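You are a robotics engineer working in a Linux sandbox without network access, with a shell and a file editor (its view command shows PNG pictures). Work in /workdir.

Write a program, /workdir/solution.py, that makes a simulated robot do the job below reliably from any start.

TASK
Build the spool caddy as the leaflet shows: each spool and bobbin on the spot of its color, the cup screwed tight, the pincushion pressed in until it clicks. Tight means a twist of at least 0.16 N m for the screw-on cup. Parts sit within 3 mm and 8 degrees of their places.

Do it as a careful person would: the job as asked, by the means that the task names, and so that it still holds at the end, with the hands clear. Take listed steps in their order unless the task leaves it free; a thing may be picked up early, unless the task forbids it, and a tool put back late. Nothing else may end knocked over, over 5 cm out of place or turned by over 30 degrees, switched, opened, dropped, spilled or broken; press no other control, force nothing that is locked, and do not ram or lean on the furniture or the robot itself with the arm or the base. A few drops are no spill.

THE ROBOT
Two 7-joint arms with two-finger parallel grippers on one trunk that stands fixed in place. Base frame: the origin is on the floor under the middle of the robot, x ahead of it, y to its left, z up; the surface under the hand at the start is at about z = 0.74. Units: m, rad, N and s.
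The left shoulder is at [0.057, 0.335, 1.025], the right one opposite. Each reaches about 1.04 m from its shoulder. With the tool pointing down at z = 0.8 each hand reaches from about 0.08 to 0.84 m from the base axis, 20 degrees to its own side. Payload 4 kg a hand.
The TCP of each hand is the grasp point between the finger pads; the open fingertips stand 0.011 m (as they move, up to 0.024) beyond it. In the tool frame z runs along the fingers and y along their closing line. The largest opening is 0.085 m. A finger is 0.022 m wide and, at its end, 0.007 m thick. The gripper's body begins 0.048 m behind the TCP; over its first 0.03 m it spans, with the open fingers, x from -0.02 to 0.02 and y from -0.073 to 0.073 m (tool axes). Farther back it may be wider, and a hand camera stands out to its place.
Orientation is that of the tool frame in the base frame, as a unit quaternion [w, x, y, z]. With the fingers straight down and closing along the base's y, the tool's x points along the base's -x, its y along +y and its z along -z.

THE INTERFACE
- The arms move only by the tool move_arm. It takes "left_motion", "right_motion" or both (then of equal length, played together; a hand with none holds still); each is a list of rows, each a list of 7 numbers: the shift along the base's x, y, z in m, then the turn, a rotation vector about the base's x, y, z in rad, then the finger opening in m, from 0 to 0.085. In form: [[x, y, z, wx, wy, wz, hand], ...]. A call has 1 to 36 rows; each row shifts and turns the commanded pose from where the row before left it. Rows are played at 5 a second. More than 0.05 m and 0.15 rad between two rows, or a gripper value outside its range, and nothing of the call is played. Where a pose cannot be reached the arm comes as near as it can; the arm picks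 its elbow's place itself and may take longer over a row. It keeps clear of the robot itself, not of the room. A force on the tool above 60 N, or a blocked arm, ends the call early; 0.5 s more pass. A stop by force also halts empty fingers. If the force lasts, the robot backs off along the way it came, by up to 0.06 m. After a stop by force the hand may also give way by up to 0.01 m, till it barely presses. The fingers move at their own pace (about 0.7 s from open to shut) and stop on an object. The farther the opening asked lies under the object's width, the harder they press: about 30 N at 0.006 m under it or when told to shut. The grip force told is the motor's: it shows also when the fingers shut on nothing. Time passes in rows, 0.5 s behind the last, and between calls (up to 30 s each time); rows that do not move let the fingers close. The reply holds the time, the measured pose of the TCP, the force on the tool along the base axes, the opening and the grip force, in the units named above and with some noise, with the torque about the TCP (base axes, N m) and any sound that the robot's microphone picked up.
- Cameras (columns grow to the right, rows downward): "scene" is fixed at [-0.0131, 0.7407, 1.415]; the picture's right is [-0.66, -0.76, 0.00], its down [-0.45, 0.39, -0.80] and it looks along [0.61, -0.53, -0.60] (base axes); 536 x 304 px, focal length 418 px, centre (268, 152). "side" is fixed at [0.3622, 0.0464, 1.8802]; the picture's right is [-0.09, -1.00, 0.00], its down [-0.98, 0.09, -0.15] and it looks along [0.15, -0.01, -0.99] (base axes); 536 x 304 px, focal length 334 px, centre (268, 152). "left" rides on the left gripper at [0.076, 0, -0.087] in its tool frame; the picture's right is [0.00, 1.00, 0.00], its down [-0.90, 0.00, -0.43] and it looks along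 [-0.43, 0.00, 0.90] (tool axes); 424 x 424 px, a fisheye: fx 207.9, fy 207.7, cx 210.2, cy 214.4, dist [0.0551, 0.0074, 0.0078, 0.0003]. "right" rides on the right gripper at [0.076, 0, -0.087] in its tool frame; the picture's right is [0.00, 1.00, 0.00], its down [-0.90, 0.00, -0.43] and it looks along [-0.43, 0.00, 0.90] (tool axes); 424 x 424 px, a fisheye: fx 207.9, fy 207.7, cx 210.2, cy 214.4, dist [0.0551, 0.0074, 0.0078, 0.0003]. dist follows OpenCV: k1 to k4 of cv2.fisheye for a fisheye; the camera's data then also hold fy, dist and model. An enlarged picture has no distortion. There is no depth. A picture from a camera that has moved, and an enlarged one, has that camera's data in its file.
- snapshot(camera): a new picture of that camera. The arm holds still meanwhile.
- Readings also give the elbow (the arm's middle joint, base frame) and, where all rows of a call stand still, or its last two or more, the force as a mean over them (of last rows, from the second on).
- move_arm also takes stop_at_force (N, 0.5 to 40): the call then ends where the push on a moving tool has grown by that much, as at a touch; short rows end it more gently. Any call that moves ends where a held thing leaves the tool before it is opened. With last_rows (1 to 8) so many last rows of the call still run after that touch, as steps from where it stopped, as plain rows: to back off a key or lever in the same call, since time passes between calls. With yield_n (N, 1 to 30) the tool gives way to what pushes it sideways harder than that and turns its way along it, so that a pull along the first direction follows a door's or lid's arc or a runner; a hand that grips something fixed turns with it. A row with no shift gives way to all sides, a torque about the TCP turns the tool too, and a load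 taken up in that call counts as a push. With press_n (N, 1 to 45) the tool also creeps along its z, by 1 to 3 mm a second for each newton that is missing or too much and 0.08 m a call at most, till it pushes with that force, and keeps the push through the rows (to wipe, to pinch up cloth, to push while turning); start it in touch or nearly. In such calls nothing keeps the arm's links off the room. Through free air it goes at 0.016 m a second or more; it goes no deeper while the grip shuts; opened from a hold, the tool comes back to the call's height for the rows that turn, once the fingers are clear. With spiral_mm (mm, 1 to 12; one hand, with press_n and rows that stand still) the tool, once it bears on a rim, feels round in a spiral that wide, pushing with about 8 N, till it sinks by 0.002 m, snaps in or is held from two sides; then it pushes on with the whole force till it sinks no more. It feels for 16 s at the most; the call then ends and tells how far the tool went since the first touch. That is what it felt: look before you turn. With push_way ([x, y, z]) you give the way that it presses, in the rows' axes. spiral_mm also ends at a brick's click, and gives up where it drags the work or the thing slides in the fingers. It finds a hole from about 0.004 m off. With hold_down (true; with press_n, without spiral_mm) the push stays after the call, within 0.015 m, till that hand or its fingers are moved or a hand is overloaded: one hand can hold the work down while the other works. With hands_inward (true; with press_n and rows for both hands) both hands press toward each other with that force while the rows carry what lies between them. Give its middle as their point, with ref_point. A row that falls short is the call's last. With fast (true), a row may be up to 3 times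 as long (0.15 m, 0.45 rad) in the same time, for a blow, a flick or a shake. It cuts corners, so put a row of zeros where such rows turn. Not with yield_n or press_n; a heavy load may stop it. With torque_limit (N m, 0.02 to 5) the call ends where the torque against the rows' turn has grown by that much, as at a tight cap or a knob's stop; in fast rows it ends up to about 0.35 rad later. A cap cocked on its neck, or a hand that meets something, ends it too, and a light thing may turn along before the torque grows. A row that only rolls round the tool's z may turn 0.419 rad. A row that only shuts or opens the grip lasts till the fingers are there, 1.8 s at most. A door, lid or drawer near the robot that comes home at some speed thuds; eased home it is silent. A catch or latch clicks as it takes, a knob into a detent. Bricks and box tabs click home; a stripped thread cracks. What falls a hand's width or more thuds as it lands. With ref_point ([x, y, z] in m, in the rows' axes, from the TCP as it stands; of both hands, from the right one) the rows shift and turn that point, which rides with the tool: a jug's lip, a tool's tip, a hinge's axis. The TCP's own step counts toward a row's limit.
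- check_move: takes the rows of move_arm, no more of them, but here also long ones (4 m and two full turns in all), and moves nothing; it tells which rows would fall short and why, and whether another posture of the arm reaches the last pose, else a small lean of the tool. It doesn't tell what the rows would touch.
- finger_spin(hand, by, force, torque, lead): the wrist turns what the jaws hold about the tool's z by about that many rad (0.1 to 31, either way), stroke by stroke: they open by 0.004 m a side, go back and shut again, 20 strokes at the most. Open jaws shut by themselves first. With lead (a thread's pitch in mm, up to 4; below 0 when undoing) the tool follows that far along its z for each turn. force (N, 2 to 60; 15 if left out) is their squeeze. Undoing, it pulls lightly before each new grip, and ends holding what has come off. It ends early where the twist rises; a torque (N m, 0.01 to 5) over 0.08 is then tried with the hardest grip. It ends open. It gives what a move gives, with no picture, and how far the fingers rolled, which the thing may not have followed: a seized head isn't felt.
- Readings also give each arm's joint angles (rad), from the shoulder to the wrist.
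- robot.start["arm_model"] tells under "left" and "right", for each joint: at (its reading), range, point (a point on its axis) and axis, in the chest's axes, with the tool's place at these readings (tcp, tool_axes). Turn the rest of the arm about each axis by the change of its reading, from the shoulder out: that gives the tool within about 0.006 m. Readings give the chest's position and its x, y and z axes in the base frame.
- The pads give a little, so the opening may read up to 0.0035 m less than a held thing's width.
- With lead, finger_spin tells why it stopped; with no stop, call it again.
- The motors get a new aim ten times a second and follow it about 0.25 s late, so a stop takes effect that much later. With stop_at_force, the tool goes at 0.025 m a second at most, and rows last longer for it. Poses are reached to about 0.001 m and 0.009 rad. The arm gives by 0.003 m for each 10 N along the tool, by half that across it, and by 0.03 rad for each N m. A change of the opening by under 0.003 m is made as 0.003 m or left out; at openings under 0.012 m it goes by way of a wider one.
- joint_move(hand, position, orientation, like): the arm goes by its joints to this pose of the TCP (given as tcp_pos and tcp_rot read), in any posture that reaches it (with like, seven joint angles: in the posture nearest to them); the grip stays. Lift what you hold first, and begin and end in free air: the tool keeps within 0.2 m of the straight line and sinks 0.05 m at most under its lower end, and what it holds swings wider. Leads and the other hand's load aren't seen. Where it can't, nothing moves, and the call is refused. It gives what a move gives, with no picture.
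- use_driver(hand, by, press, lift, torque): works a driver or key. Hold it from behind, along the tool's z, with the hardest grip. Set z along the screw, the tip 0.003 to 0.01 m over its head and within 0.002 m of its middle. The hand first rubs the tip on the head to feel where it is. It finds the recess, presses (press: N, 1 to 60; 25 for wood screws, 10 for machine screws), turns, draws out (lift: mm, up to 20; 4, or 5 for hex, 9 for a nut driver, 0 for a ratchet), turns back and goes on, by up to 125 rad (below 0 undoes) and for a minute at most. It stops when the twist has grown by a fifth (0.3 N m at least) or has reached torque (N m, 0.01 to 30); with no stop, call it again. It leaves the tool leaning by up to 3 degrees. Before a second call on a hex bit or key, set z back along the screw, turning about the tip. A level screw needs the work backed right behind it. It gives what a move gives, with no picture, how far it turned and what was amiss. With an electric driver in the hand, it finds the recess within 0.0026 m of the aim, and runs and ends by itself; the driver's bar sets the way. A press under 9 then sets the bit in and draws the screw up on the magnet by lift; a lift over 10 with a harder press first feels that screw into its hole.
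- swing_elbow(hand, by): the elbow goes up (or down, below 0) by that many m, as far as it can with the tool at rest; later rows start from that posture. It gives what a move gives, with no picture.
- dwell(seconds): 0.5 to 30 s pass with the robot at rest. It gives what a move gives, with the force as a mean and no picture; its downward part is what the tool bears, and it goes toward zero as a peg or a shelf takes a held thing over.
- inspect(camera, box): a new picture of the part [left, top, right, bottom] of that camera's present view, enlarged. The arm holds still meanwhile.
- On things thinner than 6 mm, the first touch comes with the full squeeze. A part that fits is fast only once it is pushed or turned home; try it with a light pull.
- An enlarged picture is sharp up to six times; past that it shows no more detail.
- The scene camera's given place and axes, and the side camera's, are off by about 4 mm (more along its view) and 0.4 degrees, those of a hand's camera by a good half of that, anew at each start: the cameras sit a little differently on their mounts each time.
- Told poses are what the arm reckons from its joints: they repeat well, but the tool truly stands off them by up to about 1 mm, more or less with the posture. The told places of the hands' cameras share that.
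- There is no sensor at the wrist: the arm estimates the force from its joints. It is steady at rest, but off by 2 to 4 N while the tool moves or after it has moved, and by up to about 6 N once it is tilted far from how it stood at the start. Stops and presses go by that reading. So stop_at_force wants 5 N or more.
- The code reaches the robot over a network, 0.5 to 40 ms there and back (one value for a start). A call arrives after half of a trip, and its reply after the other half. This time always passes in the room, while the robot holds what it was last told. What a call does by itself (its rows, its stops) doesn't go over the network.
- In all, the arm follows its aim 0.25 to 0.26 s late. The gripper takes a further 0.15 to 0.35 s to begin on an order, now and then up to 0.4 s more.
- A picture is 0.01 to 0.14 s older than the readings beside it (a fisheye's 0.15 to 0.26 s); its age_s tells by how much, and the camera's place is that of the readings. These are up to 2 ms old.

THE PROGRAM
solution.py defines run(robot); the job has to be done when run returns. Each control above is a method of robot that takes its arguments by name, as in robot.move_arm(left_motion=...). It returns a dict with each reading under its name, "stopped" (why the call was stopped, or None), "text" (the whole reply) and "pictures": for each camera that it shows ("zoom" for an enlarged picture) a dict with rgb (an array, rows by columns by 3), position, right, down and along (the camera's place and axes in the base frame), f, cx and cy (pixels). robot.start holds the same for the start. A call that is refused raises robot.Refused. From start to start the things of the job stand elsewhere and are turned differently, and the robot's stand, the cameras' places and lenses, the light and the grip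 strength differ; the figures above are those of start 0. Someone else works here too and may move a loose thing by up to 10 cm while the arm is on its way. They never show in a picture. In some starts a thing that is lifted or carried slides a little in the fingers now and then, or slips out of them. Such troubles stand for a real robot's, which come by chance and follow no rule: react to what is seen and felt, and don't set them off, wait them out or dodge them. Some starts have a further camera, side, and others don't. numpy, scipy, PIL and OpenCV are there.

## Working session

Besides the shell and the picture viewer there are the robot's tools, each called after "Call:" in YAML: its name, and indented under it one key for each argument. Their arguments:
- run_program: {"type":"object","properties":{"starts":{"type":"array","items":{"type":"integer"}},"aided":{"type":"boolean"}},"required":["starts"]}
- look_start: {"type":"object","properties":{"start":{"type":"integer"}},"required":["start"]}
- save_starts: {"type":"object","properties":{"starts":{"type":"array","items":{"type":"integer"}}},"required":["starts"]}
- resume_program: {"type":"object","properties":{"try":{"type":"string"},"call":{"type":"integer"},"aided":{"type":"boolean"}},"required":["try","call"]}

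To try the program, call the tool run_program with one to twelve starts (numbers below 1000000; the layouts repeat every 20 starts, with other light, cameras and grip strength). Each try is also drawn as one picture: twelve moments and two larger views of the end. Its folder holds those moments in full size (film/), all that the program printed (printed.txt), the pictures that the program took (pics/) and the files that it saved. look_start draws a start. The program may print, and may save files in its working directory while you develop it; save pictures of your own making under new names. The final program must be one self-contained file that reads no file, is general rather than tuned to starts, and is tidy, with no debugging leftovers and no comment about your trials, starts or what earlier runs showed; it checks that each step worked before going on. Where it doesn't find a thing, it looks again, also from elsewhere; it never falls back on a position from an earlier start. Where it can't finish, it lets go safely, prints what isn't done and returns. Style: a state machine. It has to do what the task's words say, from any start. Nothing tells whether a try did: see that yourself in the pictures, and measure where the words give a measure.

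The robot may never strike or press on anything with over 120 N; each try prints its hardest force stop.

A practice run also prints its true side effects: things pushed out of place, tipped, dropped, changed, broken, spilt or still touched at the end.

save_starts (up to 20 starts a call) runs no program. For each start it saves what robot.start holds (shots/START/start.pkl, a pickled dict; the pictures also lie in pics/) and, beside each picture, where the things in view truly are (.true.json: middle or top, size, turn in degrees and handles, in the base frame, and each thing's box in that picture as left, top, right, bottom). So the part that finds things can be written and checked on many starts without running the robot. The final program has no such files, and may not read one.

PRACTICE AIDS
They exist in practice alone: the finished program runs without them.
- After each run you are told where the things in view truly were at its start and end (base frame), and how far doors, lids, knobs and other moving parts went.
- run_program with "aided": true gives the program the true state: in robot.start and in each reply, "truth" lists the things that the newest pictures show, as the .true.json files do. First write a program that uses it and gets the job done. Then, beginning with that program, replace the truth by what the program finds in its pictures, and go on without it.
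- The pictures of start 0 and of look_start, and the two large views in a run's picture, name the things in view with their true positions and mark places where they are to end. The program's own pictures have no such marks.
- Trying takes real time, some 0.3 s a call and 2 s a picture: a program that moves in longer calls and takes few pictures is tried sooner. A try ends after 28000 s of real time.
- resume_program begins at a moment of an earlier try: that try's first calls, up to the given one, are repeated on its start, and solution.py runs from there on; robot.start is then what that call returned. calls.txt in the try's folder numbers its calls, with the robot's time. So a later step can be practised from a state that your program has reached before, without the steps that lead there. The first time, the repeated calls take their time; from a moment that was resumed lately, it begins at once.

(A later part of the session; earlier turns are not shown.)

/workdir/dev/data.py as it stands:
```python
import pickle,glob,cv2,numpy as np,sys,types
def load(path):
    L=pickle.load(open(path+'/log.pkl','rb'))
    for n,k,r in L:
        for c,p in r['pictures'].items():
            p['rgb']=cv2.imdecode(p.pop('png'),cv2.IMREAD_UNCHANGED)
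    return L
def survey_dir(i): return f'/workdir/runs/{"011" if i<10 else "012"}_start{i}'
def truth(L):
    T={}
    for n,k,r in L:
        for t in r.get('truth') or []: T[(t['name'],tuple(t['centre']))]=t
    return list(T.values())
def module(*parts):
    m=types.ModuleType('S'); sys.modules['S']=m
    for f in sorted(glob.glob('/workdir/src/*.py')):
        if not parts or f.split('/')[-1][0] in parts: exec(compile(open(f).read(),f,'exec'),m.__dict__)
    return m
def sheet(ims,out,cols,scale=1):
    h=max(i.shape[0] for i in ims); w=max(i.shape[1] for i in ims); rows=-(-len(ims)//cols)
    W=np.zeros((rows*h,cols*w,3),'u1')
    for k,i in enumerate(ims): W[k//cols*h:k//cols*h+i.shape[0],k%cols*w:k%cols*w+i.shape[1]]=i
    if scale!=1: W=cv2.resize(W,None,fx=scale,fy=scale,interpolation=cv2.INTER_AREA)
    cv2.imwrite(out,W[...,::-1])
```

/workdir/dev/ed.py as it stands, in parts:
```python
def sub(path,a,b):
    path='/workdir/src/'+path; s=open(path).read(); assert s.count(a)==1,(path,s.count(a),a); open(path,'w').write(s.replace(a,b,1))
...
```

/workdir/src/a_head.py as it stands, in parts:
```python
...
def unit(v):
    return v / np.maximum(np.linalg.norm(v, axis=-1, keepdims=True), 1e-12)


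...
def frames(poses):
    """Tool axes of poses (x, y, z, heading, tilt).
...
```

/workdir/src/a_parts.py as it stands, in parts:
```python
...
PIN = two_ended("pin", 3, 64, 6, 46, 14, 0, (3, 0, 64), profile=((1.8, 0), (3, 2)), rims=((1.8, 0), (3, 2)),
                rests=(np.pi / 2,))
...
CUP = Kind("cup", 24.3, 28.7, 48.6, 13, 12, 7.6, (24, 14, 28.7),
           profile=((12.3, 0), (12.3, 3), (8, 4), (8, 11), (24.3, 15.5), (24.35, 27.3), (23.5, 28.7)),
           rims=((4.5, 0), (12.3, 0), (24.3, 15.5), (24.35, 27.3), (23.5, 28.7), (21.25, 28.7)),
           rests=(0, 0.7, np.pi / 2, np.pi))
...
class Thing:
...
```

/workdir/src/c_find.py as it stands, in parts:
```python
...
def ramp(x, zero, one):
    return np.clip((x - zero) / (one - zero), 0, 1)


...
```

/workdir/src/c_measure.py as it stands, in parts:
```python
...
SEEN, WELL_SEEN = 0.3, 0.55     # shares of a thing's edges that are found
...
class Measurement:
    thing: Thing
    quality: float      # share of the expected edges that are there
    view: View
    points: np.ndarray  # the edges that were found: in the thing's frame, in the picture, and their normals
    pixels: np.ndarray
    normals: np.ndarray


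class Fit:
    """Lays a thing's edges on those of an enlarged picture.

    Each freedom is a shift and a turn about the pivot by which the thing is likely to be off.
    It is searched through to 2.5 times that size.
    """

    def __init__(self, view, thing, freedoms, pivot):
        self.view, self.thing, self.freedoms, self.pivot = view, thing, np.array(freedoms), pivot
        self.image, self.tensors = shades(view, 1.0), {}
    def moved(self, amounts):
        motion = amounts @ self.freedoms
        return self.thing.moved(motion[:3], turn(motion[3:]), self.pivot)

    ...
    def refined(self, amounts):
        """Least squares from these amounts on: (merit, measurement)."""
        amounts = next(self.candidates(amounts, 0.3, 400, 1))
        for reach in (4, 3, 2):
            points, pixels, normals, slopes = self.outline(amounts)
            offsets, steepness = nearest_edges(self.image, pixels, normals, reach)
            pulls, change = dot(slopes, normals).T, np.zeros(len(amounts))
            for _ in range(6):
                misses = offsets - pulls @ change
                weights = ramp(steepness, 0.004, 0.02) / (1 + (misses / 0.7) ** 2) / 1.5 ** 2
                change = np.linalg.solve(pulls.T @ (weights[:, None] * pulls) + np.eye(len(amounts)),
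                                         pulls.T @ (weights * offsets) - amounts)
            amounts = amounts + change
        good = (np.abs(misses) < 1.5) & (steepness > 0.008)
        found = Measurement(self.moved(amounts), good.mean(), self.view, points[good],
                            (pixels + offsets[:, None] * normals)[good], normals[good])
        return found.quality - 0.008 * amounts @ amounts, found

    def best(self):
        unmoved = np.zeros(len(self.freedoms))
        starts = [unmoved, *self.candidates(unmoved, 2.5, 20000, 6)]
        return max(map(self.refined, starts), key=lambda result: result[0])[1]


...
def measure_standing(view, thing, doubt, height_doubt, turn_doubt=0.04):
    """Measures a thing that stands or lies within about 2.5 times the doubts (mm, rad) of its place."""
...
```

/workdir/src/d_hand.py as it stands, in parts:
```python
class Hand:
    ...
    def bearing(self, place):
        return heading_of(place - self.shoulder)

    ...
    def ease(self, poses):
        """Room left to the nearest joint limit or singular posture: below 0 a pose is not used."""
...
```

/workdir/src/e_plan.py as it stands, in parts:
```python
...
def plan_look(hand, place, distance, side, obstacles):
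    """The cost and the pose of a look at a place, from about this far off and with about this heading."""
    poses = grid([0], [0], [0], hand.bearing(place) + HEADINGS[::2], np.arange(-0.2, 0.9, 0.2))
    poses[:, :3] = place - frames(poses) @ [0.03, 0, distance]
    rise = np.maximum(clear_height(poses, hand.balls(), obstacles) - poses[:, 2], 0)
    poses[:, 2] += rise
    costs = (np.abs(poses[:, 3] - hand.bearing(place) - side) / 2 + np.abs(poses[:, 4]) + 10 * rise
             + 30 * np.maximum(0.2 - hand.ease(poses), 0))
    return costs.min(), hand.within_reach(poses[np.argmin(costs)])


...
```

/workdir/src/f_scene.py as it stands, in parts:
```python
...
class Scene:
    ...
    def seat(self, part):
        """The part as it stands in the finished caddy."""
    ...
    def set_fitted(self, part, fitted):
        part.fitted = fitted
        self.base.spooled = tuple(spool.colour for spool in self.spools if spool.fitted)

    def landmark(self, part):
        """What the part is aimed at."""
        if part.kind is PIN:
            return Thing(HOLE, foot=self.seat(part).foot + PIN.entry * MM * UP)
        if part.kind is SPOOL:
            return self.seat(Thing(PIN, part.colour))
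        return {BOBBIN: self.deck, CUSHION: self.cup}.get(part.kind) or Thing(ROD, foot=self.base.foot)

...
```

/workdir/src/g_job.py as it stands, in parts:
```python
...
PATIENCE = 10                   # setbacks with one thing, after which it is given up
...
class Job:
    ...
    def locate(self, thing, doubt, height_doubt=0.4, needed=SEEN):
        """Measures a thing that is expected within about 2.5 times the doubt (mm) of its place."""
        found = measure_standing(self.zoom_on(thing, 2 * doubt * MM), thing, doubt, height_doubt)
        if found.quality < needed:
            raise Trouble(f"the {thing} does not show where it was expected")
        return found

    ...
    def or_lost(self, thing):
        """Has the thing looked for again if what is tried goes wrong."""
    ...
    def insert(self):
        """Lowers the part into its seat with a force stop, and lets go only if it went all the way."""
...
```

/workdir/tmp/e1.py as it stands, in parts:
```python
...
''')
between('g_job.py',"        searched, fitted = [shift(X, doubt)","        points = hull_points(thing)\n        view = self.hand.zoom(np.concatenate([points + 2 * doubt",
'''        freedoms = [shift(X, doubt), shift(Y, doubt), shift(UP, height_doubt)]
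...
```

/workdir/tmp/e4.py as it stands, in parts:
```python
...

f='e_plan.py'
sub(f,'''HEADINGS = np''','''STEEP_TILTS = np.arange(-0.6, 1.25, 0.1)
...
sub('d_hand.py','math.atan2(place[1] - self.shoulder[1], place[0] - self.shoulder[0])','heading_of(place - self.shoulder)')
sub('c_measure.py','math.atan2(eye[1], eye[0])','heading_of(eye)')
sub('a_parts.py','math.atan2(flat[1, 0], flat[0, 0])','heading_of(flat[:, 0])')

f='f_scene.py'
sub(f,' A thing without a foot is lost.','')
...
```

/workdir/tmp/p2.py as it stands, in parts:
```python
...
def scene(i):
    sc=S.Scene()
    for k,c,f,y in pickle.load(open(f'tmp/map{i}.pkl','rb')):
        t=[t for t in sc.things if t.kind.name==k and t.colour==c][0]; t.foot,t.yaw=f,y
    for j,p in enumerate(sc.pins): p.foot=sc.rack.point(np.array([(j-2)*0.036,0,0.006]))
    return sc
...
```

```bash
cd /workdir && cat src/g_job*
```

```text
# ---------------------------------------------------------------- the job

PARK = np.array([0.42, 0.45, 1.08, 0.0, 0.25])
LOOKOUTS = ([PARK, (0.52, 0.1, 1.08, 0, 0.3), (0.72, 0.38, 1.08, 0, 0.3)],
            [(0.38, 0.2, 1.05, 1.2, 0), (0.66, 0.08, 1.08, -0.6, 0.35), (0.58, 0.5, 1.05, 0.9, 0.1)])
TOUCH, HARDEST_PUSH = 8, 52     # N
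TIGHT, TWIST_STOP = 0.2, 0.3    # N m
PATIENCE = 10                   # setbacks with one thing, after which it is given up


class State(Enum):
    SURVEY = auto()
    CALIBRATE = auto()
    CHOOSE = auto()
    SEEK = auto()
    APPROACH = auto()
    GRIP = auto()
    AIM = auto()
    INSERT = auto()
    SET_DOWN = auto()
    CHECK = auto()
    TURN_DECK = auto()
    SCREW = auto()
    PRESS = auto()
    RECOVER = auto()
    FINISH = auto()
    DONE = auto()


class Job:
    """The state machine: each state is a method that returns the next state."""

    def __init__(self, robot):
        self.readings = {**robot.start, "heard": ""}
        self.robot, self.scene = robot, Scene()
        self.hands = [Hand(robot, name, self.readings) for name in ("left", "right")]
        self.hand, self.part, self.sought = self.hands[0], None, None
        self.pick = self.put = self.mouth = None
        self.tints, self.parked, self.calibrated = {}, {}, False
        self.done, self.setbacks, self.alarms, self.misses = set(), Counter(), Counter(), 0

    def run(self):
        state = State.SURVEY
        while state is not State.DONE:
            try:
                state = getattr(self, state.name.lower())()
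            except (Trouble, self.robot.Refused) as trouble:
                print(f"{state.name.lower()} ({self.part or 'table'}): {trouble}")
                self.setbacks[self.part] += 1
                state = State.RECOVER if self.setbacks[self.part] < 2 * PATIENCE else State.DONE
        undone = [str(part) for part in self.scene.parts if part not in self.done]
        print("Not done: " + ", ".join(undone) if undone else "The caddy is built.")

    # ------------------------------------------------------------ moves

    def obstacles(self, margin=0.0):
        return self.scene.obstacles(margin=margin)

    def rise(self):
        """Straight up, gently at first, until the hand is free to travel."""
        hand = self.hand
        top = above(hand.pose, hand.balls(), self.obstacles())
        hand.go(*[at_height(top, hand.pose[2] + gain * MM) for gain in (4, 10, 20, 35)], hand.within_reach(top))

    def travel(self, goal, opening=None, margin=MAY_BE_MOVED):
        hand = self.hand
        if opening is not None:
            hand.opening = opening
        way = crossing(hand, goal, self.obstacles(margin))
        lengths = np.linalg.norm(np.diff(way, axis=0) / [0.04, 0.04, 0.04, 0.13, 0.13], axis=1).cumsum()
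        rows = [way[min(np.searchsorted(lengths, length), len(way) - 1)] for length in np.arange(1, lengths[-1])]
        first, last = ([corner] * 2 if np.abs(corner - end).max() > 5 * MM else []
                       for corner, end in ((way[0], hand.pose), (way[-1], goal)))
        hand.go(*first, *rows, *last, goal, rest=2)

    def use(self, hand):
        """Changes hands, with the other one out of the way."""
        if hand is not self.hand:
            self.park()
            self.hand = hand

    def park(self):
        hand = self.hand
        place = PARK * [1, hand.side, 1, 1, 1]
        if np.abs(hand.pose - place).max() > 0.02:
            self.travel(place, None if hand.load else 0.085)
            hand.raise_elbow()
        self.parked.setdefault(hand, hand.posture())

    def lower(self, pose):
        """Straight down on to a part with open fingers."""
        if self.hand.move(pose, stop_at_force=TOUCH):
            raise Trouble("the fingers met something on their way down")

    def shut(self, kind):
        self.hand.move(self.hand.pose, opening=0, rest=0)
        if not self.hand.grips(kind):
            raise Trouble(f"the fingers did not close on the {kind.name}")

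    def let_go(self):
        """Opens the hand, and enters its load on the map where it is."""
        hand, part = self.hand, self.part
        part.take_place_of(hand.holding())
        part.held, hand.load = False, None
        hand.move(hand.pose, opening=open_to(part.kind), rest=0)

    def swing(self, part, heading, sink=0.0, **options):
        """Turns the hand about the rod to a heading."""
        hand = self.hand
        count = math.ceil(abs(heading - hand.pose[3]) / 0.135) + 2
        poses = grip_poses(part, np.linspace(hand.pose[3], heading, count), self.put[4])
        poses[:, 2] -= np.linspace(0, sink, count)
        return hand.move(*poses[1:], **options)

    def take_hold(self, part):
        """Lowers the open hand round a part on the rod. Returns the headings through which it can turn."""
        hand, poses = plan_strokes(self.hands, part, self.scene.obstacles(part))
        self.use(hand)
        self.put = poses[len(poses) // 2]
        self.look_at(part, self.put, open_to(part.kind))
        found = self.locate(part, 1, 3 if part.kind is CUP else 0.4).thing
        part.foot = at_height(part.foot, max(found.foot[2], self.scene.seat(part).foot[2]))
        self.scene.shift_base(found.foot - part.foot)
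        self.put = grip_poses(part, *self.put[3:])
        self.travel(above(self.put, hand.balls(), self.obstacles()), margin=0)
        self.lower(self.put)
        return max(poses[0, 3], self.put[3] - 2.2), min(poses[-1, 3], self.put[3] + 2.2)

    def clicked(self):
        """Whether the last part that was put in has been heard to snap in, and not to pop out since."""
        return self.readings["heard"].rfind("snap") > self.readings["heard"].rfind("pop")

    # ------------------------------------------------------------ looks

    def wide_look(self):
        """A wide picture, sorted into paints."""
        hand = self.hand
        picture = Painted(hand.look(), self.tints[hand])
        if hand.load:
            picture.cover(hull_points(hand.holding()))
        return picture

    def lookouts(self, poses):
        """Takes each hand in turn through these poses, as they are given for the left one."""
        for hand in sorted(self.hands, key=lambda hand: hand is not self.hand):
            self.use(hand)
            for pose in poses:
                self.travel(np.array(pose) * [1, hand.side, 1, hand.side, 1], None if hand.load else 0.085)
                yield hand

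    def look_down(self, place, distance, sides=(0,)):
        """Takes the hand that is better placed for it to look at a place from each of these sides."""
        plans = {hand: [plan_look(hand, place, distance, side, self.obstacles()) for side in sides]
                 for hand in self.hands}
        hand = min(plans, key=lambda hand: np.mean([cost for cost, _ in plans[hand]]) + 0.3 * (hand is not self.hand))
        self.use(hand)
        for _, pose in plans[hand]:
            self.travel(pose, None if hand.load else 0.085)
            yield hand

    def look_at(self, thing, pose, opening=None, margin=MAY_BE_MOVED):
        """Takes the hand over a pose, to where it sees the thing that it is going for."""
        if opening is not None:
            self.hand.opening = opening
        self.travel(viewpoint(self.hand, pose, thing, self.obstacles()), margin=margin)

    def all_in_place(self):
        """Whether a wide picture shows the things near the hand where the map has them. The others are lost."""
        picture = self.wide_look()
        gone = [thing for thing in self.scene.on_table() if thing.kind is not LEAFLET and self.alarms[thing] < 2
                and np.linalg.norm((thing.foot - self.hand.pose[:3])[:2]) < 0.25 and is_gone(thing, [picture])]
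        for thing in gone:
            print(f"The {thing} is no longer where it was.")
            thing.lost = True
        self.alarms.update(gone)
        return not gone

    def zoom_on(self, thing, margin):
        points = hull_points(thing)
        return self.hand.zoom(np.concatenate([points + margin * way for way in (X, Y, -X, -Y)]))

    def locate(self, thing, doubt, height_doubt=0.4, needed=SEEN):
        """Measures a thing that is expected within about 2.5 times the doubt (mm) of its place."""
        found = measure_standing(self.zoom_on(thing, 2 * doubt * MM), thing, doubt, height_doubt)
        if found.quality < needed:
            raise Trouble(f"the {thing} does not show where it was expected")
        return found

    @contextmanager
    def or_lost(self, thing):
        """Has the thing looked for again if what is tried goes wrong."""
        try:
            yield
        except Trouble:
            thing.lost = True
            self.scene.racked.discard(thing)
            raise

    def measure_load(self):
        """Measures how the part sits between the fingers. If it does not show, it is taken to sit as before."""
        hand = self.hand
        held, at, axes = hand.holding(), hand.read("tcp_pos"), hand.tool_axes()
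        points = hull_points(held)
        view = hand.zoom(np.concatenate([points + 5 * MM * held.axis, points - 12 * MM * held.axis]))
        found = measure_held(view, held, at + 0.018 * axes[:, 2], axes[:, 1])
        if found.quality > SEEN:
            hand.load = in_tool_frame(found.thing, at, axes)

    def examine(self, thing, stances):
        """Looks closely whether a lost thing lies in one of these ways, and enters it on the map if it does."""
        at = stances[0]
        if thing.kind not in (LEAFLET, RACK):
            next(self.look_down(at.point(at.kind.middle * UP), 0.07 + at.kind.radius * MM))
            view = self.zoom_on(at, (12 + at.kind.height / 4) * MM)
            best = max((measure_standing(view, stance, 3, 0.4, 0.1) for stance in stances), key=lambda m: m.quality)
            if best.quality < WELL_SEEN:
                return False
            at = best.thing
        self.scene.found(thing, at)
        return True

    # ------------------------------------------------------------ states

    def survey(self):
        """Maps the table with both hand cameras, and looks from further places for what is missing."""
        scene, views = self.scene, {hand: [] for hand in self.hands}
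        things = [thing for thing in scene.things if thing.kind is not PIN]
        for hand in self.hands:
            self.use(hand)
            self.park()
        for poses in LOOKOUTS:
            for hand in self.lookouts(poses):
                views[hand].append(hand.look())
            self.tints = {hand: table_tint(views[hand]) for hand in self.hands}
            find_all(things, [Painted(view, self.tints[hand]) for hand in self.hands for view in views[hand]])
            if not any(thing.lost for thing in things):
                break
        if scene.base.lost:
            raise Trouble("the base is nowhere to be seen")
        if not scene.rack.lost:
            scene.move_rack(scene.rack)
        return State.CALIBRATE

    def calibrate(self):
        """Finds how each camera sits on its hand, by looking at the base with the hand turned three ways."""
        base = self.scene.base
        for hand in sorted(self.hands, key=lambda hand: hand is not self.hand):
            self.use(hand)
            bearing, distance = hand.bearing(base.foot), np.linalg.norm((base.foot - hand.shoulder)[:2])
            x, y, _ = hand.shoulder + np.clip(distance, 0.42, 0.6) * level(bearing)
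            measurements = []
            for height, heading, tilt in ((1.04, -1.6, 0), (0.97, 0, 0.4 * ramp(distance, 0.62, 0.8)), (1.04, 1.6, 0)):
                self.travel(np.array([x, y, height, bearing + heading, tilt]))
                measurements.append(self.locate(base, 4, 2))
            hand.mount, found = camera_mount(measurements)
            self.scene.move_base(found)
        self.calibrated = True
        return State.CHOOSE

    def choose(self):
        """Has what is lost looked for; else takes up the next part in the leaflet's order and plans its grip."""
        scene = self.scene
        self.sought = next((thing for thing in scene.things if thing.lost and self.setbacks[thing] < PATIENCE), None)
        if self.sought:
            return State.SEEK
        for hand in self.hands:
            if hand.load:
                self.use(hand)
                return State.AIM
        step = next((step for step in scene.steps if not self.done.issuperset(step)), [])
        for part in sorted(step, key=lambda part: (not part.fitted, part.upright)):
            if part in self.done or part.foot is None or self.setbacks[part] >= PATIENCE or scene.base.lost:
                continue
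            plan = plan_transfer(self.hands, part, scene.seats(part), scene.obstacles(part))
            if plan:
                self.part, self.pick, self.put, self.misses = part, plan.pick, plan.pick, 0
                part.take_place_of(plan.stance)
                scene.assign(part, plan.goal)
                self.use(plan.hand)
                return State.CHECK if part.fitted else State.APPROACH
        return State.FINISH

    def seek(self):
        """Looks for a lost thing: in the seat that it was over, round where it was, and all over the table."""
        thing, scene = self.sought, self.scene
        scene.set_fitted(thing, False)
        if any(self.examine(thing, [home]) for home in scene.homes(thing)):
            return State.CHOOSE
        rounds = [(self.lookouts(poses), WHOLE_TABLE) for poses in LOOKOUTS]
        if thing.foot is not None:
            rounds.insert(0, (self.look_down(at_height(thing.foot, TABLE), 0.22, (-1.4, 0, 1.4)),
                              thing.foot[:2, None] + [-0.22, 0.22]))
        floor = scene.floor if thing in scene.parts else bare_table
        for stops, area in rounds:
            pictures = [self.wide_look() for _ in stops]
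            for picture in pictures:
                scene.cover_all_but(thing, picture)
            for _ in range(3):
                score, guess = search(thing, pictures, floor, thing.kind.rests[:2], area)
                if score < (FAINTLY_LIKE if thing in scene.parts else LIKE_ENOUGH):
                    break
                if self.examine(thing, ways_to_lie(thing, guess, floor)):
                    return State.CHOOSE
                for picture in pictures:
                    picture.cover(hull_points(supposed(thing, guess, floor)))
        print(f"The {thing} is nowhere to be seen.")
        self.setbacks[thing] += PATIENCE / 2
        return State.CHOOSE

    def approach(self):
        """Measures the part from just over it."""
        part, scene = self.part, self.scene
        self.look_at(part, self.pick, open_to(part.kind))
        if not self.all_in_place():
            return State.CHOOSE
        with self.or_lost(scene.rack if part in scene.racked and not self.setbacks[part] % 2 else part):
            found = self.locate(part, 4, needed=WELL_SEEN).thing
        if part.upright:
            part.foot, part.yaw = at_height(found.point(part.kind.tips_at * MM * UP), part.foot[2]), found.yaw
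        else:
            self.pick[3] += wrap(heading_of(found.axis) - heading_of(part.axis)) * (part.axis[2] > -0.9)
            part.take_place_of(replace(found, foot=found.foot + (part.bottom - found.bottom) * UP))
        return State.GRIP

    def grip(self):
        hand, part = self.hand, self.part
        pose = grip_poses(part, *self.pick[3:])
        self.travel(above(pose, hand.balls(), self.obstacles()), margin=0)
        with self.or_lost(self.scene.rack if part in self.scene.racked else part):
            self.lower(pose)
            self.shut(part.kind)
        load = in_tool_frame(part, hand.read("tcp_pos"), hand.tool_axes())
        hand.load = replace(load, foot=load.foot * [1, 0, 1], axis=unit(load.axis * [1, 0, 1]), sunk=0.0)
        part.held = True
        self.scene.racked.discard(part)
        self.rise()
        return State.AIM

    def aim(self):
        """Carries the part over its seat, and measures both the part and the seat."""
        hand, part, scene = self.hand, self.part, self.scene
        self.put = plan_put(hand, scene.seat(part), self.obstacles())
        if self.put is None or self.misses > 4 or self.setbacks[part] >= PATIENCE or scene.base.lost:
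            return State.SET_DOWN
        mark = scene.landmark(part)
        self.look_at(mark, self.put, margin=0 if self.misses else MAY_BE_MOVED)
        if not hand.grips(part.kind):
            raise Trouble("it has left the fingers")
        if not self.all_in_place():
            return State.CHOOSE
        self.measure_load()
        with self.or_lost(scene.base):
            found = self.locate(mark, 0.8 if mark.kind is PIN else 2).thing
        if mark is scene.deck:
            scene.deck.foot, scene.deck.yaw = at_height(found.foot, mark.foot[2]), found.yaw
        elif mark.kind is not PIN:
            scene.shift_base(found.foot - mark.foot)
        self.mouth = scene.seat(part).foot + part.kind.entry * MM * UP
        if mark.kind is PIN:
            self.mouth[:2] = found.point(PIN.height * MM * UP)[:2]
        return State.INSERT

    def insert(self):
        """Lowers the part into its seat with a force stop, and lets go only if it went all the way."""
        hand, part, kind = self.hand, self.part, self.part.kind
        seat = self.scene.seat(part)
        rest = seat.foot + kind.proud * MM * UP
        mouth = self.mouth + (self.misses > 1) * MM * level(2.4 * self.misses)
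        depth = mouth[2] - rest[2]

        def pose(foot):
            return put_poses(hand.load, foot, self.put[3])

        def is_down():
            return self.clicked() or hand.holding().foot[2] - rest[2] < min(6 * MM, max(0.45 * depth, 2.5 * MM))

        over = pose(mouth + TRAVEL_GAP * UP)
        self.travel(at_height(over, max(over[2], clear_height(over, hand.balls(), self.obstacles()))), margin=0)
        self.readings["heard"] = ""
        if not hand.move(pose(mouth + 4 * MM * UP), stop_at_force=TOUCH):
            error = (mouth - hand.holding().foot) * [1, 1, 0]
            way = mouth + 2 * MM * UP, mouth - depth / 4 * UP, rest - 3 * MM * UP
            hand.move(*[pose(foot + error) for foot in way], step=4 * MM, stop_at_force=TOUCH)
        if hand.grips(kind) and not is_down() and self.misses % 2 and kind not in (PIN, SPOOL):
            hand.move(hand.pose, press_n=10, spiral_mm=4, push_way=[0, 0, -1])
        if not hand.grips(kind):
            raise Trouble("it has left the fingers")
        if not is_down():
            self.rise()
            self.misses += 1
            return State.AIM
        self.let_go()
        part.take_place_of(replace(seat, foot=rest, yaw=part.yaw))
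        self.scene.set_fitted(part, True)
        self.rise()
        return State.CHECK

    def set_down(self):
        """Puts the held part on a clear patch of the table, to be taken afresh."""
        hand, part = self.hand, self.part
        pose = plan_set_down(hand, self.scene.free_places(), self.obstacles())
        self.travel(above(pose, hand.balls(), self.obstacles()))
        if not self.all_in_place():
            return State.CHOOSE
        hand.move(pose, stop_at_force=TOUCH)
        self.let_go()
        part.lost = True
        self.setbacks[part] += 1
        self.rise()
        return State.CHOOSE

    def check(self):
        """Looks whether the part stays in its seat."""
        part = self.part
        self.look_at(part, grip_poses(part, *self.put[3:]), margin=0)
        with self.or_lost(part):
            found = self.locate(part, 1, 3 if part.kind is CUP else 1.5).thing
            if np.linalg.norm((found.foot - part.foot)[:2]) > 3 * MM or found.foot[2] - part.foot[2] > 3 * MM:
                raise Trouble("it does not sit in its place")
        if part.kind is DECK:
            part.yaw = found.yaw
            if abs(wrap(part.yaw - self.scene.seat(part).yaw)) > 0.04:
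                return State.TURN_DECK
        if part.kind in (CUP, CUSHION):
            return State.SCREW if part.kind is CUP else State.PRESS
        self.done.add(part)
        return State.CHOOSE

    def turn_deck(self):
        """Turns the deck by its hub until its colours lie as in the leaflet."""
        deck = self.part
        low, high = self.take_hold(deck)
        hand = self.hand
        angle = np.clip(wrap(self.scene.seat(deck).yaw - deck.yaw), low - high, high - low)
        self.swing(deck, (low + high - angle) / 2)
        self.shut(DECK)
        self.swing(deck, (low + high + angle) / 2)
        hand.move(hand.pose, opening=open_to(DECK), rest=0)
        deck.yaw += angle
        self.put = hand.pose
        self.rise()
        self.setbacks[deck] += 1
        return State.CHECK if self.setbacks[deck] < PATIENCE else State.FINISH

    def screw(self):
        """Screws the cup down, stroke by stroke, until it bears the twist twice in a row."""
        cup, seat = self.part, self.scene.seat(self.part)
        low, high = self.take_hold(cup)
        hand, lead = self.hand, THREAD_PITCH / (2 * np.pi)
        turned, proofs = 0.0, 0
        while proofs < 2:
            if turned * lead > 2 * CUP.proud * MM:
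                raise Trouble("it does not come tight")
            if hand.pose[3] < low + 0.6 or not turned:
                self.swing(cup, high)
            self.shut(CUP)
            start = hand.pose[3]
            if proofs or self.swing(cup, low, (start - low) * lead, torque_limit=TWIST_STOP):
                self.swing(cup, hand.pose[3] - 0.05)
            twist = hand.read("wrist_torque")[2]
            hand.move(hand.pose, opening=open_to(CUP), rest=0)
            proofs = proofs + 1 if twist - hand.read("wrist_torque")[2] > TIGHT else 0
            turned += start - hand.pose[3]
            cup.foot = at_height(cup.foot, max(cup.foot[2] - (start - hand.pose[3]) * lead, seat.foot[2]))
        self.put = hand.pose
        self.rise()
        self.look_at(cup, self.put, margin=0)
        cup.foot = at_height(cup.foot, self.locate(cup, 0.5, 3).thing.foot[2])
        if cup.foot[2] - seat.foot[2] > 2 * MM:
            raise Trouble("it binds before it is down")
        cup.foot = self.scene.seat(cup).foot
        self.done.add(cup)
        return State.CHOOSE

    def press(self):
        """Presses on the pincushion with the shut fingertips, harder and harder until it clicks."""
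        hand, cushion = self.hand, self.part
        pose = np.array([0, 0, 0, *self.put[3:]])
        x, _, z = frames(pose).T
        pose[:3] = cushion.point(CUSHION.height * MM * UP) - fingertip(0) * z + np.clip(60 * pose[4], -8, 8) * MM * x
        self.travel(at_height(pose, pose[2] + 0.03), opening=0, margin=0)
        idle = hand.read("contact_force")[2]
        hand.move(at_height(pose, pose[2] - 4 * MM), stop_at_force=TOUCH)
        for _ in range(25):
            if self.clicked() or hand.read("contact_force")[2] - idle > HARDEST_PUSH:
                break
            hand.move(at_height(hand.pose, hand.pose[2] - 2.5 * MM))
        hand.move(at_height(pose, pose[2] + 0.01), step=0.01)
        self.rise()
        if not self.clicked():
            raise Trouble("no click was heard")
        cushion.foot = self.scene.seat(cushion).foot
        self.done.add(cushion)
        return State.CHOOSE

    def recover(self):
        """Gets the hand clear, with the part if it still holds it."""
        hand, part = self.hand, self.part
        hand.move(hand.pose)
        if hand.load and (not hand.grips(part.kind) or self.setbacks[part] > 1.5 * PATIENCE):
            self.let_go()
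            part.lost = True
        if not hand.load and part and hand.opening < open_to(part.kind):
            hand.move(hand.pose, opening=open_to(part.kind), rest=0)
        if clear_height(hand.pose, hand.balls(), self.obstacles()) > hand.pose[2]:
            self.rise()
        if hand.strained and hand in self.parked:
            hand.unwind(self.parked[hand])
        if self.calibrated:
            return State.CHOOSE
        return State.SURVEY if self.setbacks[None] < 3 else State.FINISH

    def finish(self):
        self.park()
        return State.DONE


def run(robot):
    Job(robot).run()
```

```bash
cd /workdir && cat build.sh && cat dev/inject.py && cat dev/t_cover.py && ls dev && cat dev/ed.py && cat dev/tr.py
```

```text
#!/bin/sh
# usage: build.sh [dev|inject]
cd /workdir; export LC_ALL=C
case "$1" in
dev) cat src/*.py dev/rec.py dev/tail.py > solution.py;;
inject) cat src/*.py dev/rec.py dev/inject.py dev/tail.py > solution.py;;
*) cat src/*.py > solution.py;;
esac
python3 -m py_compile solution.py && rm -rf __pycache__
def inject(job,rec):
    """Practice only: lets go of carried parts now and then, to exercise the recovery."""
    rng=np.random.default_rng(int(rec.start['left_tcp_pos'][0]*1e4)); sc=job.scene; fate={}; real=rec.__getattr__('move_arm')
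    def move_arm(**k):
        h=job.hand; key=h.name+'_motion'; part=job.part
        if h.load and part not in fate:
            p={PIN:0.4,SPOOL:0.4,BOBBIN:0.4}.get(part.kind,0.5)
            fate[part]=rng.choice(['grip','aim','insert'],p=[0.4,0.5,0.1]) if rng.uniform()<p else None
        if h.load and fate[part]==job.state:
            fate[part]=None; rows=k[key]; n=len(rows) if job.state=='grip' else rng.integers(1,len(rows)+1)
            rows=rows[:n]; w=part.kind.grip_width*MM+0.008; m=min(n,3)
            rows=[r[:6]+[w if i>=n-m else r[6]] for i,r in enumerate(rows)]+[[0]*6+[w]]*(2 if n<34 else 0)
            real(**{key:rows}); r=real(**{key:[[0]*7]}); say('   INJECTED',part,job.state)
            return dict(r,stopped='stopped: let go for practice')
        return real(**k)
    rec.move_arm=move_arm
    _finish=job.finish
    def finish():
        step=next((s for s in sc.steps if not job.done.issuperset(s)),[])
        left=[p for p in step if p not in job.done]
        if left and left[0].kind in (PIN,SPOOL,BOBBIN) and not sc.base.lost:
            for p in left:
                print('GAVE UP',p,None if p.foot is None else np.round(p.point(p.kind.middle*UP),3),np.round(p.axis,2),'lost' if p.lost else '',job.setbacks[p]); job.done.add(p); job.setbacks[p]=PATIENCE
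                if p.kind is PIN: job.done.add(sc.spools[COLOURS.index(p.colour)])
            return State.CHOOSE
        return _finish()
    job.finish=finish
import sys,time,pickle; sys.path.insert(0,'/workdir/dev')
from data import *
from collections import Counter
S=module(); np.set_printoptions(precision=2,suppress=True,linewidth=200)
start=load(survey_dir(0))[0][2]
class R: pass
R.start=start; hands=[S.Hand(R,n,dict(start)) for n in ('left','right')]
def scene_at(i,n):
    M={(k,c):(f,y) for k,c,f,y in pickle.load(open(f'/workdir/tmp/map{i}.pkl','rb'))}; sc=S.Scene()
    for t in sc.things:
        if t.kind is not S.PIN: t.foot,t.yaw=M[t.kind.name,t.colour]
    sc.move_rack(sc.rack)
    for p in sc.parts[:n]: p.take_place_of(sc.seat(p)); sc.set_fitted(p,True); sc.racked.discard(p)
    return sc,sc.parts[n]
def room(sc,t):
    ob=sc.obstacles(t); ob=ob[ob[:,3]>t.bottom+0.002]; b=S.load_balls(t)
    if t.kind is S.PIN: b=np.c_[t.point(np.linspace(0,0.064,10)[:,None]*S.UP),np.full(10,0.003)]
    ob=ob[~((np.abs(ob[:,2]-0.049)<1e-6)&(ob[:,3]>0.8))]
    return (np.linalg.norm(b[:,None,:2]-ob[:,:2],axis=-1)-ob[:,2]-b[:,3:]).min()
def drop(sc,p,rng,lean):
    for _ in range(999):
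        a=rng.choice([0,1,rng.uniform()]); xy=(a*p.foot+(1-a)*sc.seat(p).foot)[:2]+rng.normal(0,0.045,2); p.lost=True
        t=S.supposed(p,(*xy,lean,rng.uniform(0,6.3)),sc.floor); p.lost=False; o=S.replace(p); p.take_place_of(t)
        if room(sc,p)>0: return
        p.take_place_of(o)
def follow(sc,p):
    trail=''
    for k in range(4):
        plan=S.plan_transfer(hands,p,sc.seats(p),sc.obstacles(p))
        if plan is None: return trail+'none'
        h=plan.hand; p.take_place_of(plan.stance); sc.assign(p,plan.goal); h.pose=plan.pick
        h.load=S.in_tool_frame(p,plan.pick[:3],S.frames(plan.pick)); p.held=True; h.holding=lambda:p
        if S.plan_put(h,sc.seat(p),sc.obstacles()) is not None: return trail+'direct'
        try: pose=S.plan_set_down(h,sc.free_places(),sc.obstacles())
        except S.Trouble: return trail+'noroom'
        t=h.load.moved(pose[:3],S.frames(pose),np.zeros(3)); p.held=False; h.load=None
        lean=min(p.kind.rests,key=lambda l:abs(l-t.lean)); p.take_place_of(S.supposed(p,(*t.point(p.kind.middle*S.UP)[:2],lean,S.heading_of(t.axis)),S.bare_table)); trail+='down%.1f '%(round(t.lean*2.5)/2.5)
    return trail+'loop'
if __name__=='__main__':
    rng=np.random.default_rng(int(sys.argv[1])); cases={'pin':(0,5,[np.pi/2]),'spool':(5,10,[np.pi/2]),'column':(10,11,[np.pi/2]),'bobbin':(12,17,[0,0,np.pi/2]),'cup':(17,18,[0,0.7,np.pi/2,np.pi]),'cushion':(18,19,[0,1.3,np.pi])}
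    for name in sys.argv[3:]:
        a,b,leans=cases[name]; C=Counter(); t0=time.time()
        for k in range(int(sys.argv[2])):
            sc,p=scene_at(k%20,rng.integers(a,b)); drop(sc,p,rng,rng.choice(leans)); info=(k%20,p.point(p.kind.middle*S.UP),p.axis,'room %.3f'%room(sc,p),'base',sc.base.foot[:2],sc.parts.index(p))
            r=follow(sc,p); C[r]+=1
            if not r.endswith('direct'): print('  ',name,r,*info)
        print(name,dict(C),'%.1fs each'%((time.time()-t0)/sum(C.values())),flush=True)
bias.py
data.py
dd.py
dropdata.py
drops.py
e1.py
e2.py
e3.py
e4.py
e5.py
e6.py
e7.py
ed.py
inject.py
k0.py
lg.sh
ov.py
prof.py
rec.py
regress.py
show.py
skip.py
steep.py
t_cover.py
t_seek.py
t_survey.py
tail.py
tr.py
v0.py
x0.py
x1.py
def sub(path,a,b):
    path='/workdir/src/'+path; s=open(path).read(); assert s.count(a)==1,(path,s.count(a),a); open(path,'w').write(s.replace(a,b,1))
def between(path,a,b,new):
    path='/workdir/src/'+path; s=open(path).read(); i=s.index(a); j=s.index(b,i) if b else len(s); open(path,'w').write(s[:i]+new+s[j:])
# truth history: tr.py run name [from to]
import sys,pickle,numpy as np
L=pickle.load(open('/workdir/runs/'+sys.argv[1]+'/log.pkl','rb')); seen=set(); a,b=map(int,(sys.argv[3:5] or (0,99999)))
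for i,(n,k,r) in enumerate(L):
    for t in r.get('truth') or []:
        key=(t['name'],tuple(np.round(np.array(t['centre'])*500)),t.get('tilt'))
        if key not in seen and sys.argv[2] in t['name'] and a<=i<=b: print(i,t['name'],t['centre'],'tilt',t.get('tilt'),'yaw',t.get('yaw'))
        seen.add(key)
```

```bash
cd /workdir && cat dev/tail.py 2>/dev/null | head -120; cat dev/ov.py dev/show.py; cat dev/lg.sh
```

```text
_run=run
def run(robot):
    rec=Rec(robot); job=Job(rec); MEAS=[]; g=globals(); _print=print; sc=job.scene
    d=lambda t:(t.kind.name,t.colour,t.foot.copy(),t.yaw,t.axis.copy(),t.sunk,t.spooled)
    def logged(name):
        f=g[name]
        def measure(view,thing,*a):
            m=f(view,thing,*a); t=m.thing
            MEAS.append(dict(call=len(rec.log)-1,state=job.state,hand=job.hand.name,mount=job.hand.mount.copy(),guess=d(thing),found=d(t),quality=m.quality,fn=name,args=a))
            if job.state!='seek' or m.quality>0.5: say(f"    M {thing} q={m.quality:.2f} d={np.round((t.foot-thing.foot)*1000,1).tolist()} at={np.round(t.foot,4).tolist()} ax={np.round(t.axis,3).tolist()} dyaw={wrap(t.yaw-thing.yaw):.3f}")
            return m
        g[name]=measure
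    logged('measure_standing'); logged('measure_held')
    _search=g['search']
    def search(thing,*a,**k):
        r=_search(thing,*a,**k)
        if job.state=='seek': say(f"    S {thing} {r[0]:.2f} {np.round(r[1],3).tolist()}")
        return r
    g['search']=search
    g['print']=lambda *a:(_print(*a),say('!!',*a)); MAPS=[]
    def traced(name,f):
        def call():
            job.state=name; h=job.hand
            say(f"== {name} {job.sought if name=='seek' else job.part} {h.name}"+(f" load z={h.holding().foot[2]:.4f} tilt={upright_tilt(h.load):.2f}" if h.load else ''))
            MAPS.append((len(rec.log)-1,name,[None if t.foot is None else d(t)+(t.fitted,t.held,t.lost) for t in sc.things]))
            r=f()
            if name=='calibrate': say('   mounts',[np.round(x.mount*1000,1).tolist() for x in job.hands],sc.base.foot,sc.base.yaw)
            if name=='survey': say('   map',[(str(t),np.round(t.foot[:2],3).tolist()) for t in sc.on_table()])
            if name=='choose' and r is State.APPROACH: say('   plan',job.part,job.hand.name,np.round(job.pick,3).tolist(),'lean %.2f'%job.part.lean)
            if name=='seek' and not job.sought.lost: say('   FOUND',job.sought,np.round(job.sought.point(job.sought.kind.middle*UP),3).tolist(),np.round(job.sought.axis,2).tolist(),job.sought.fitted)
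            return r
        return call
    for s in State:
        n=s.name.lower()
        if n!='done': setattr(job,n,traced(n,getattr(job,n)))
    _let_go=job.let_go
    def let_go():
        if job.state=='insert': say(f"    R {job.part} dz={np.round((job.hand.holding().foot-sc.seat(job.part).foot)*1000,1).tolist()}")
        _let_go()
    job.let_go=let_go
    if 'inject' in g: inject(job,rec)
    try: job.run()
    except Exception: say(traceback.format_exc()); raise
    finally:
        rec.save(); pickle.dump(MEAS,open('meas.pkl','wb')); pickle.dump(dict(maps=MAPS,tints={h.name:t for h,t in job.tints.items()},mounts={h.name:h.mount for h in job.hands}),open('maps.pkl','wb'))
# overlays of logged measurements: ov.py kinds runs... 
import sys,pickle; sys.path.insert(0,'/workdir/dev')
from data import *
S=module(); np.set_printoptions(precision=2,suppress=True,linewidth=200)
KINDS={k.name:k for k in vars(S).values() if isinstance(k,S.Kind)}
def thing(d): return S.Thing(KINDS[d[0]],d[1],d[2],*d[3:7])
def meas(run):
    run='/workdir/runs/'+run; L=pickle.load(open(run+'/log.pkl','rb')); out=[]
    for m in pickle.load(open(run+'/meas.pkl','rb')):
        p=dict(L[m['call']][2]['pictures']['zoom']); p['rgb']=cv2.imdecode(p['png'],cv2.IMREAD_UNCHANGED)
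        m['view']=S.View(p,m['mount']); m['run']=run[-12:]; m['reading']=[r for n,k,r in L[:m['call']] if 'left_tcp_pos' in r][-1]; out.append(m)
    return out
def draw(v,things,text='',size=600):
    im=cv2.resize(v.rgb,(size,size),interpolation=cv2.INTER_CUBIC)
    for t,c in zip(things,[(0,255,0),(255,0,255)]):
        for u in (v.project(t.point(S.contours(t,v.place)[0]))+0.5)*size/v.rgb.shape[0]-0.5: cv2.circle(im,tuple((u*16).astype(int)),14,c,-1,cv2.LINE_AA,4)
    cv2.putText(im,text,(4,16),0,0.5,(255,255,0),1); return im
def again(m): return getattr(S,m['fn'])(m['view'],thing(m['guess']),*m['args'])
if __name__=='__main__':
    ims=[]
    for run in sys.argv[3:]:
        ms=[m for m in meas(run) if m['guess'][0] in sys.argv[1].split(',')][:int(sys.argv[2])]
        for m in ms:
            r=again(m); ims.append(draw(m['view'],[r.thing],f"{m['run']} #{m['call']} {m['state']} q{r.quality:.2f} {(r.thing.foot-m['guess'][2])*1000}",480))
    sheet(ims,'/workdir/tmp/a.png',4)
# show.py run call call ... : pictures with their best overlays
import sys; sys.path.insert(0,'/workdir/dev')
from ov import *
run=sys.argv[1]; L=pickle.load(open(f'/workdir/runs/{run}/log.pkl','rb')); M=meas(run); ims=[]
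for c in map(int,sys.argv[2:]):
    ms=[m for m in M if m['call']==c]
    if ms:
        m=max(ms,key=lambda m:m['quality']); ims.append(draw(m['view'],[thing(m['found'])],f"#{c} {m['state']} {m['guess'][0]} q{m['quality']:.2f}",480))
    else:
        p=next(iter(L[c][2]['pictures'].values())); im=cv2.resize(cv2.imdecode(p['png'],cv2.IMREAD_UNCHANGED),(480,480)); cv2.putText(im,f'#{c}',(4,16),0,0.5,(255,255,0),1); ims.append(im)
sheet(ims,'/workdir/tmp/a.png',min(4,len(ims)))
#!/bin/sh
# compact log: lg.sh run from to
sed -n "${2:-1},${3:-\$}p" /workdir/runs/$1/log.txt | grep -v "inspect\|snapshot" | sed -E 's/ q\[[^]]*\]//; s/move_arm //; s/stopped in row ([0-9]+) \([a-z]+ hand\): /STOP\1 /; s/the force on the tool changed.*/force/; s/; the commanded pose is now.*//; s/stop_at_force/saf/' | cut -c1-170
```

```bash
cd /workdir && cp -r src src_020 && cat > tmp/p1.py <<'EOF'
import sys; sys.path.insert(0,'/workdir/dev')
from ed import *
# quality includes the drift
sub('c_measure.py',"    quality: float      # share of the expected edges that are there\n","    quality: float      # share of the expected edges that are there, less a little for being far off\n")
sub('c_measure.py','''        """Least squares from these amounts on: (merit, measurement)."""''','''        """Least squares from these amounts on."""''')
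sub('c_measure.py','''        found = Measurement(self.moved(amounts), good.mean(), self.view, points[good],
                            (pixels + offsets[:, None] * normals)[good], normals[good])
        return found.quality - 0.008 * amounts @ amounts, found
''','''        return Measurement(self.moved(amounts), good.mean() - 0.008 * amounts @ amounts, self.view, points[good],
                           (pixels + offsets[:, None] * normals)[good], normals[good])
''')
sub('c_measure.py',"        return max(map(self.refined, starts), key=lambda result: result[0])[1]\n","        return best_of(map(self.refined, starts))\n")
sub('c_measure.py','''class Fit:
''','''def best_of(measurements):
    return max(measurements, key=lambda measurement: measurement.quality)


class Fit:
''')
# slanted looks
sub('e_plan.py','''    poses[:, :3] = place - frames(poses) @ [0.03, 0, distance]
''','''    poses[:, :3] = place - frames(poses) @ [0.02, 0, distance]
''')
sub('e_plan.py','''    costs = (np.abs(poses[:, 3] - hand.bearing(place) - side) / 2 + np.abs(poses[:, 4]) + 10 * rise
             + 30 * np.maximum(0.2 - hand.ease(poses), 0))
''','''    slants = np.linalg.norm(unit(poses[:, :3] + frames(poses) @ hand.CAMERA_AT - place)[:, :2], axis=1)
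    costs = (np.abs(poses[:, 3] - hand.bearing(place) - side) / 2 + np.abs(poses[:, 4]) + 10 * rise
             + 30 * np.maximum(0.2 - hand.ease(poses), 0) + 1.5 * ramp(slants, 0.3, 0.1) * (distance < 0.15))
''')
sub('g_job.py','''            best = max((measure_standing(view, stance, 3, 0.4, 0.1) for stance in stances), key=lambda m: m.quality)
''','''            rough = best_of(measure_standing(view, stance, 5, 0.4, 0.1) for stance in stances)
            best = best_of([rough, measure_standing(view, rough.thing, 3, 0.4)])
''')
sub('g_job.py',"            found = self.locate(part, 1, 3 if part.kind is CUP else 1.5).thing\n","            found = self.locate(part, 1, 3 if part.kind is CUP else 1.5, WELL_SEEN).thing\n")
# a pin that has gone from under its spool
sub('g_job.py','''        step = next((step for step in scene.steps if not self.done.issuperset(step)), [])
        for part in sorted(step, key=lambda part: (not part.fitted, part.upright)):
            if part in self.done or part.foot is None or self.setbacks[part] >= PATIENCE or scene.base.lost:
''','''        for part in sorted(self.due(), key=lambda part: (not part.fitted, part.upright)):
            if part.foot is None or self.setbacks[part] >= PATIENCE or scene.base.lost:
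''')
sub('g_job.py','''    # ------------------------------------------------------------ moves
''','''    def due(self):
        """The parts that are left of the first unfinished step."""
        left = ([part for part in step if part not in self.done] for step in self.scene.steps)
        return next(filter(None, left), [])

    # ------------------------------------------------------------ moves
''')
sub('g_job.py','''        scene.set_fitted(thing, False)
''','''        scene.set_fitted(thing, False)
        self.done.discard(thing)
''')
sub('g_job.py','''        if self.put is None or self.misses > 4 or self.setbacks[part] >= PATIENCE or scene.base.lost:
''','''        if (self.put is None or part not in self.due() or self.misses > 4 or self.setbacks[part] >= PATIENCE
                or scene.base.lost):
''')
sub('g_job.py','''        with self.or_lost(scene.base):
            found = self.locate(mark, 0.8 if mark.kind is PIN else 2).thing
''','''        with self.or_lost(scene.pin_for(part) if mark.kind is PIN and self.setbacks[part] % 2 else scene.base):
            found = self.locate(mark, 0.8 if mark.kind is PIN else 2).thing
''')
sub('f_scene.py','''    def landmark(self, part):
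''','''    def pin_for(self, spool):
        return next(pin for pin in self.pins if pin.colour == spool.colour)

    def landmark(self, part):
''')
sub('f_scene.py',"            return self.seat(Thing(PIN, part.colour))\n","            return self.seat(self.pin_for(part))\n")
EOF
python3 tmp/p1.py && ./build.sh inject && cat dev/rec.py | head -60
```

```text
import pickle, time, traceback
LOG = open('log.txt', 'w')
def say(*a): LOG.write(" ".join(map(str,a))+"\n"); LOG.flush()
class Rec:
    def __init__(s, r):
        s._r = r; s.start = r.start; s.Refused = r.Refused; s.log = [('start', {}, r.start)]
    def __getattr__(s, name):
        f = getattr(s._r, name)
        def call(**k):
            r = f(**k); s.log.append((name, k, r))
            if 'left_tcp_pos' in r:
                h = k.get('hand') or ('left' if 'left_motion' in k else 'right')
                ex = {a: b for a, b in k.items() if 'motion' not in a and a != 'hand'}
                say(f"  #{len(s.log)-1} {name} {h[0]} n={len(k.get(h+'_motion',[]))} {ex or ''} t={r['time']} p{r[h+'_tcp_pos']} F{r[h+'_contact_force']} Tz{r[h+'_wrist_torque'][2]} op{r[h+'_opening']} g{r[h+'_grip_force']} q{np.round(r[h+'_joint angles'],2).tolist()} {r['stopped'] or ''} {r.get('heard') or ''}")
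            else: say(f"  #{len(s.log)-1} {name} {k}")
            return r
        return call
    def save(s):
        out=[]
        for n,k,r in s.log:
            r=dict(r); pics={}
            for c,p in r.get('pictures',{}).items():
                p=dict(p); p['png']=cv2.imencode('.png',p.pop('rgb'))[1]; pics[c]=p
            r['pictures']=pics; out.append((n,k,r))
        pickle.dump(out, open('log.pkl', 'wb'))
```

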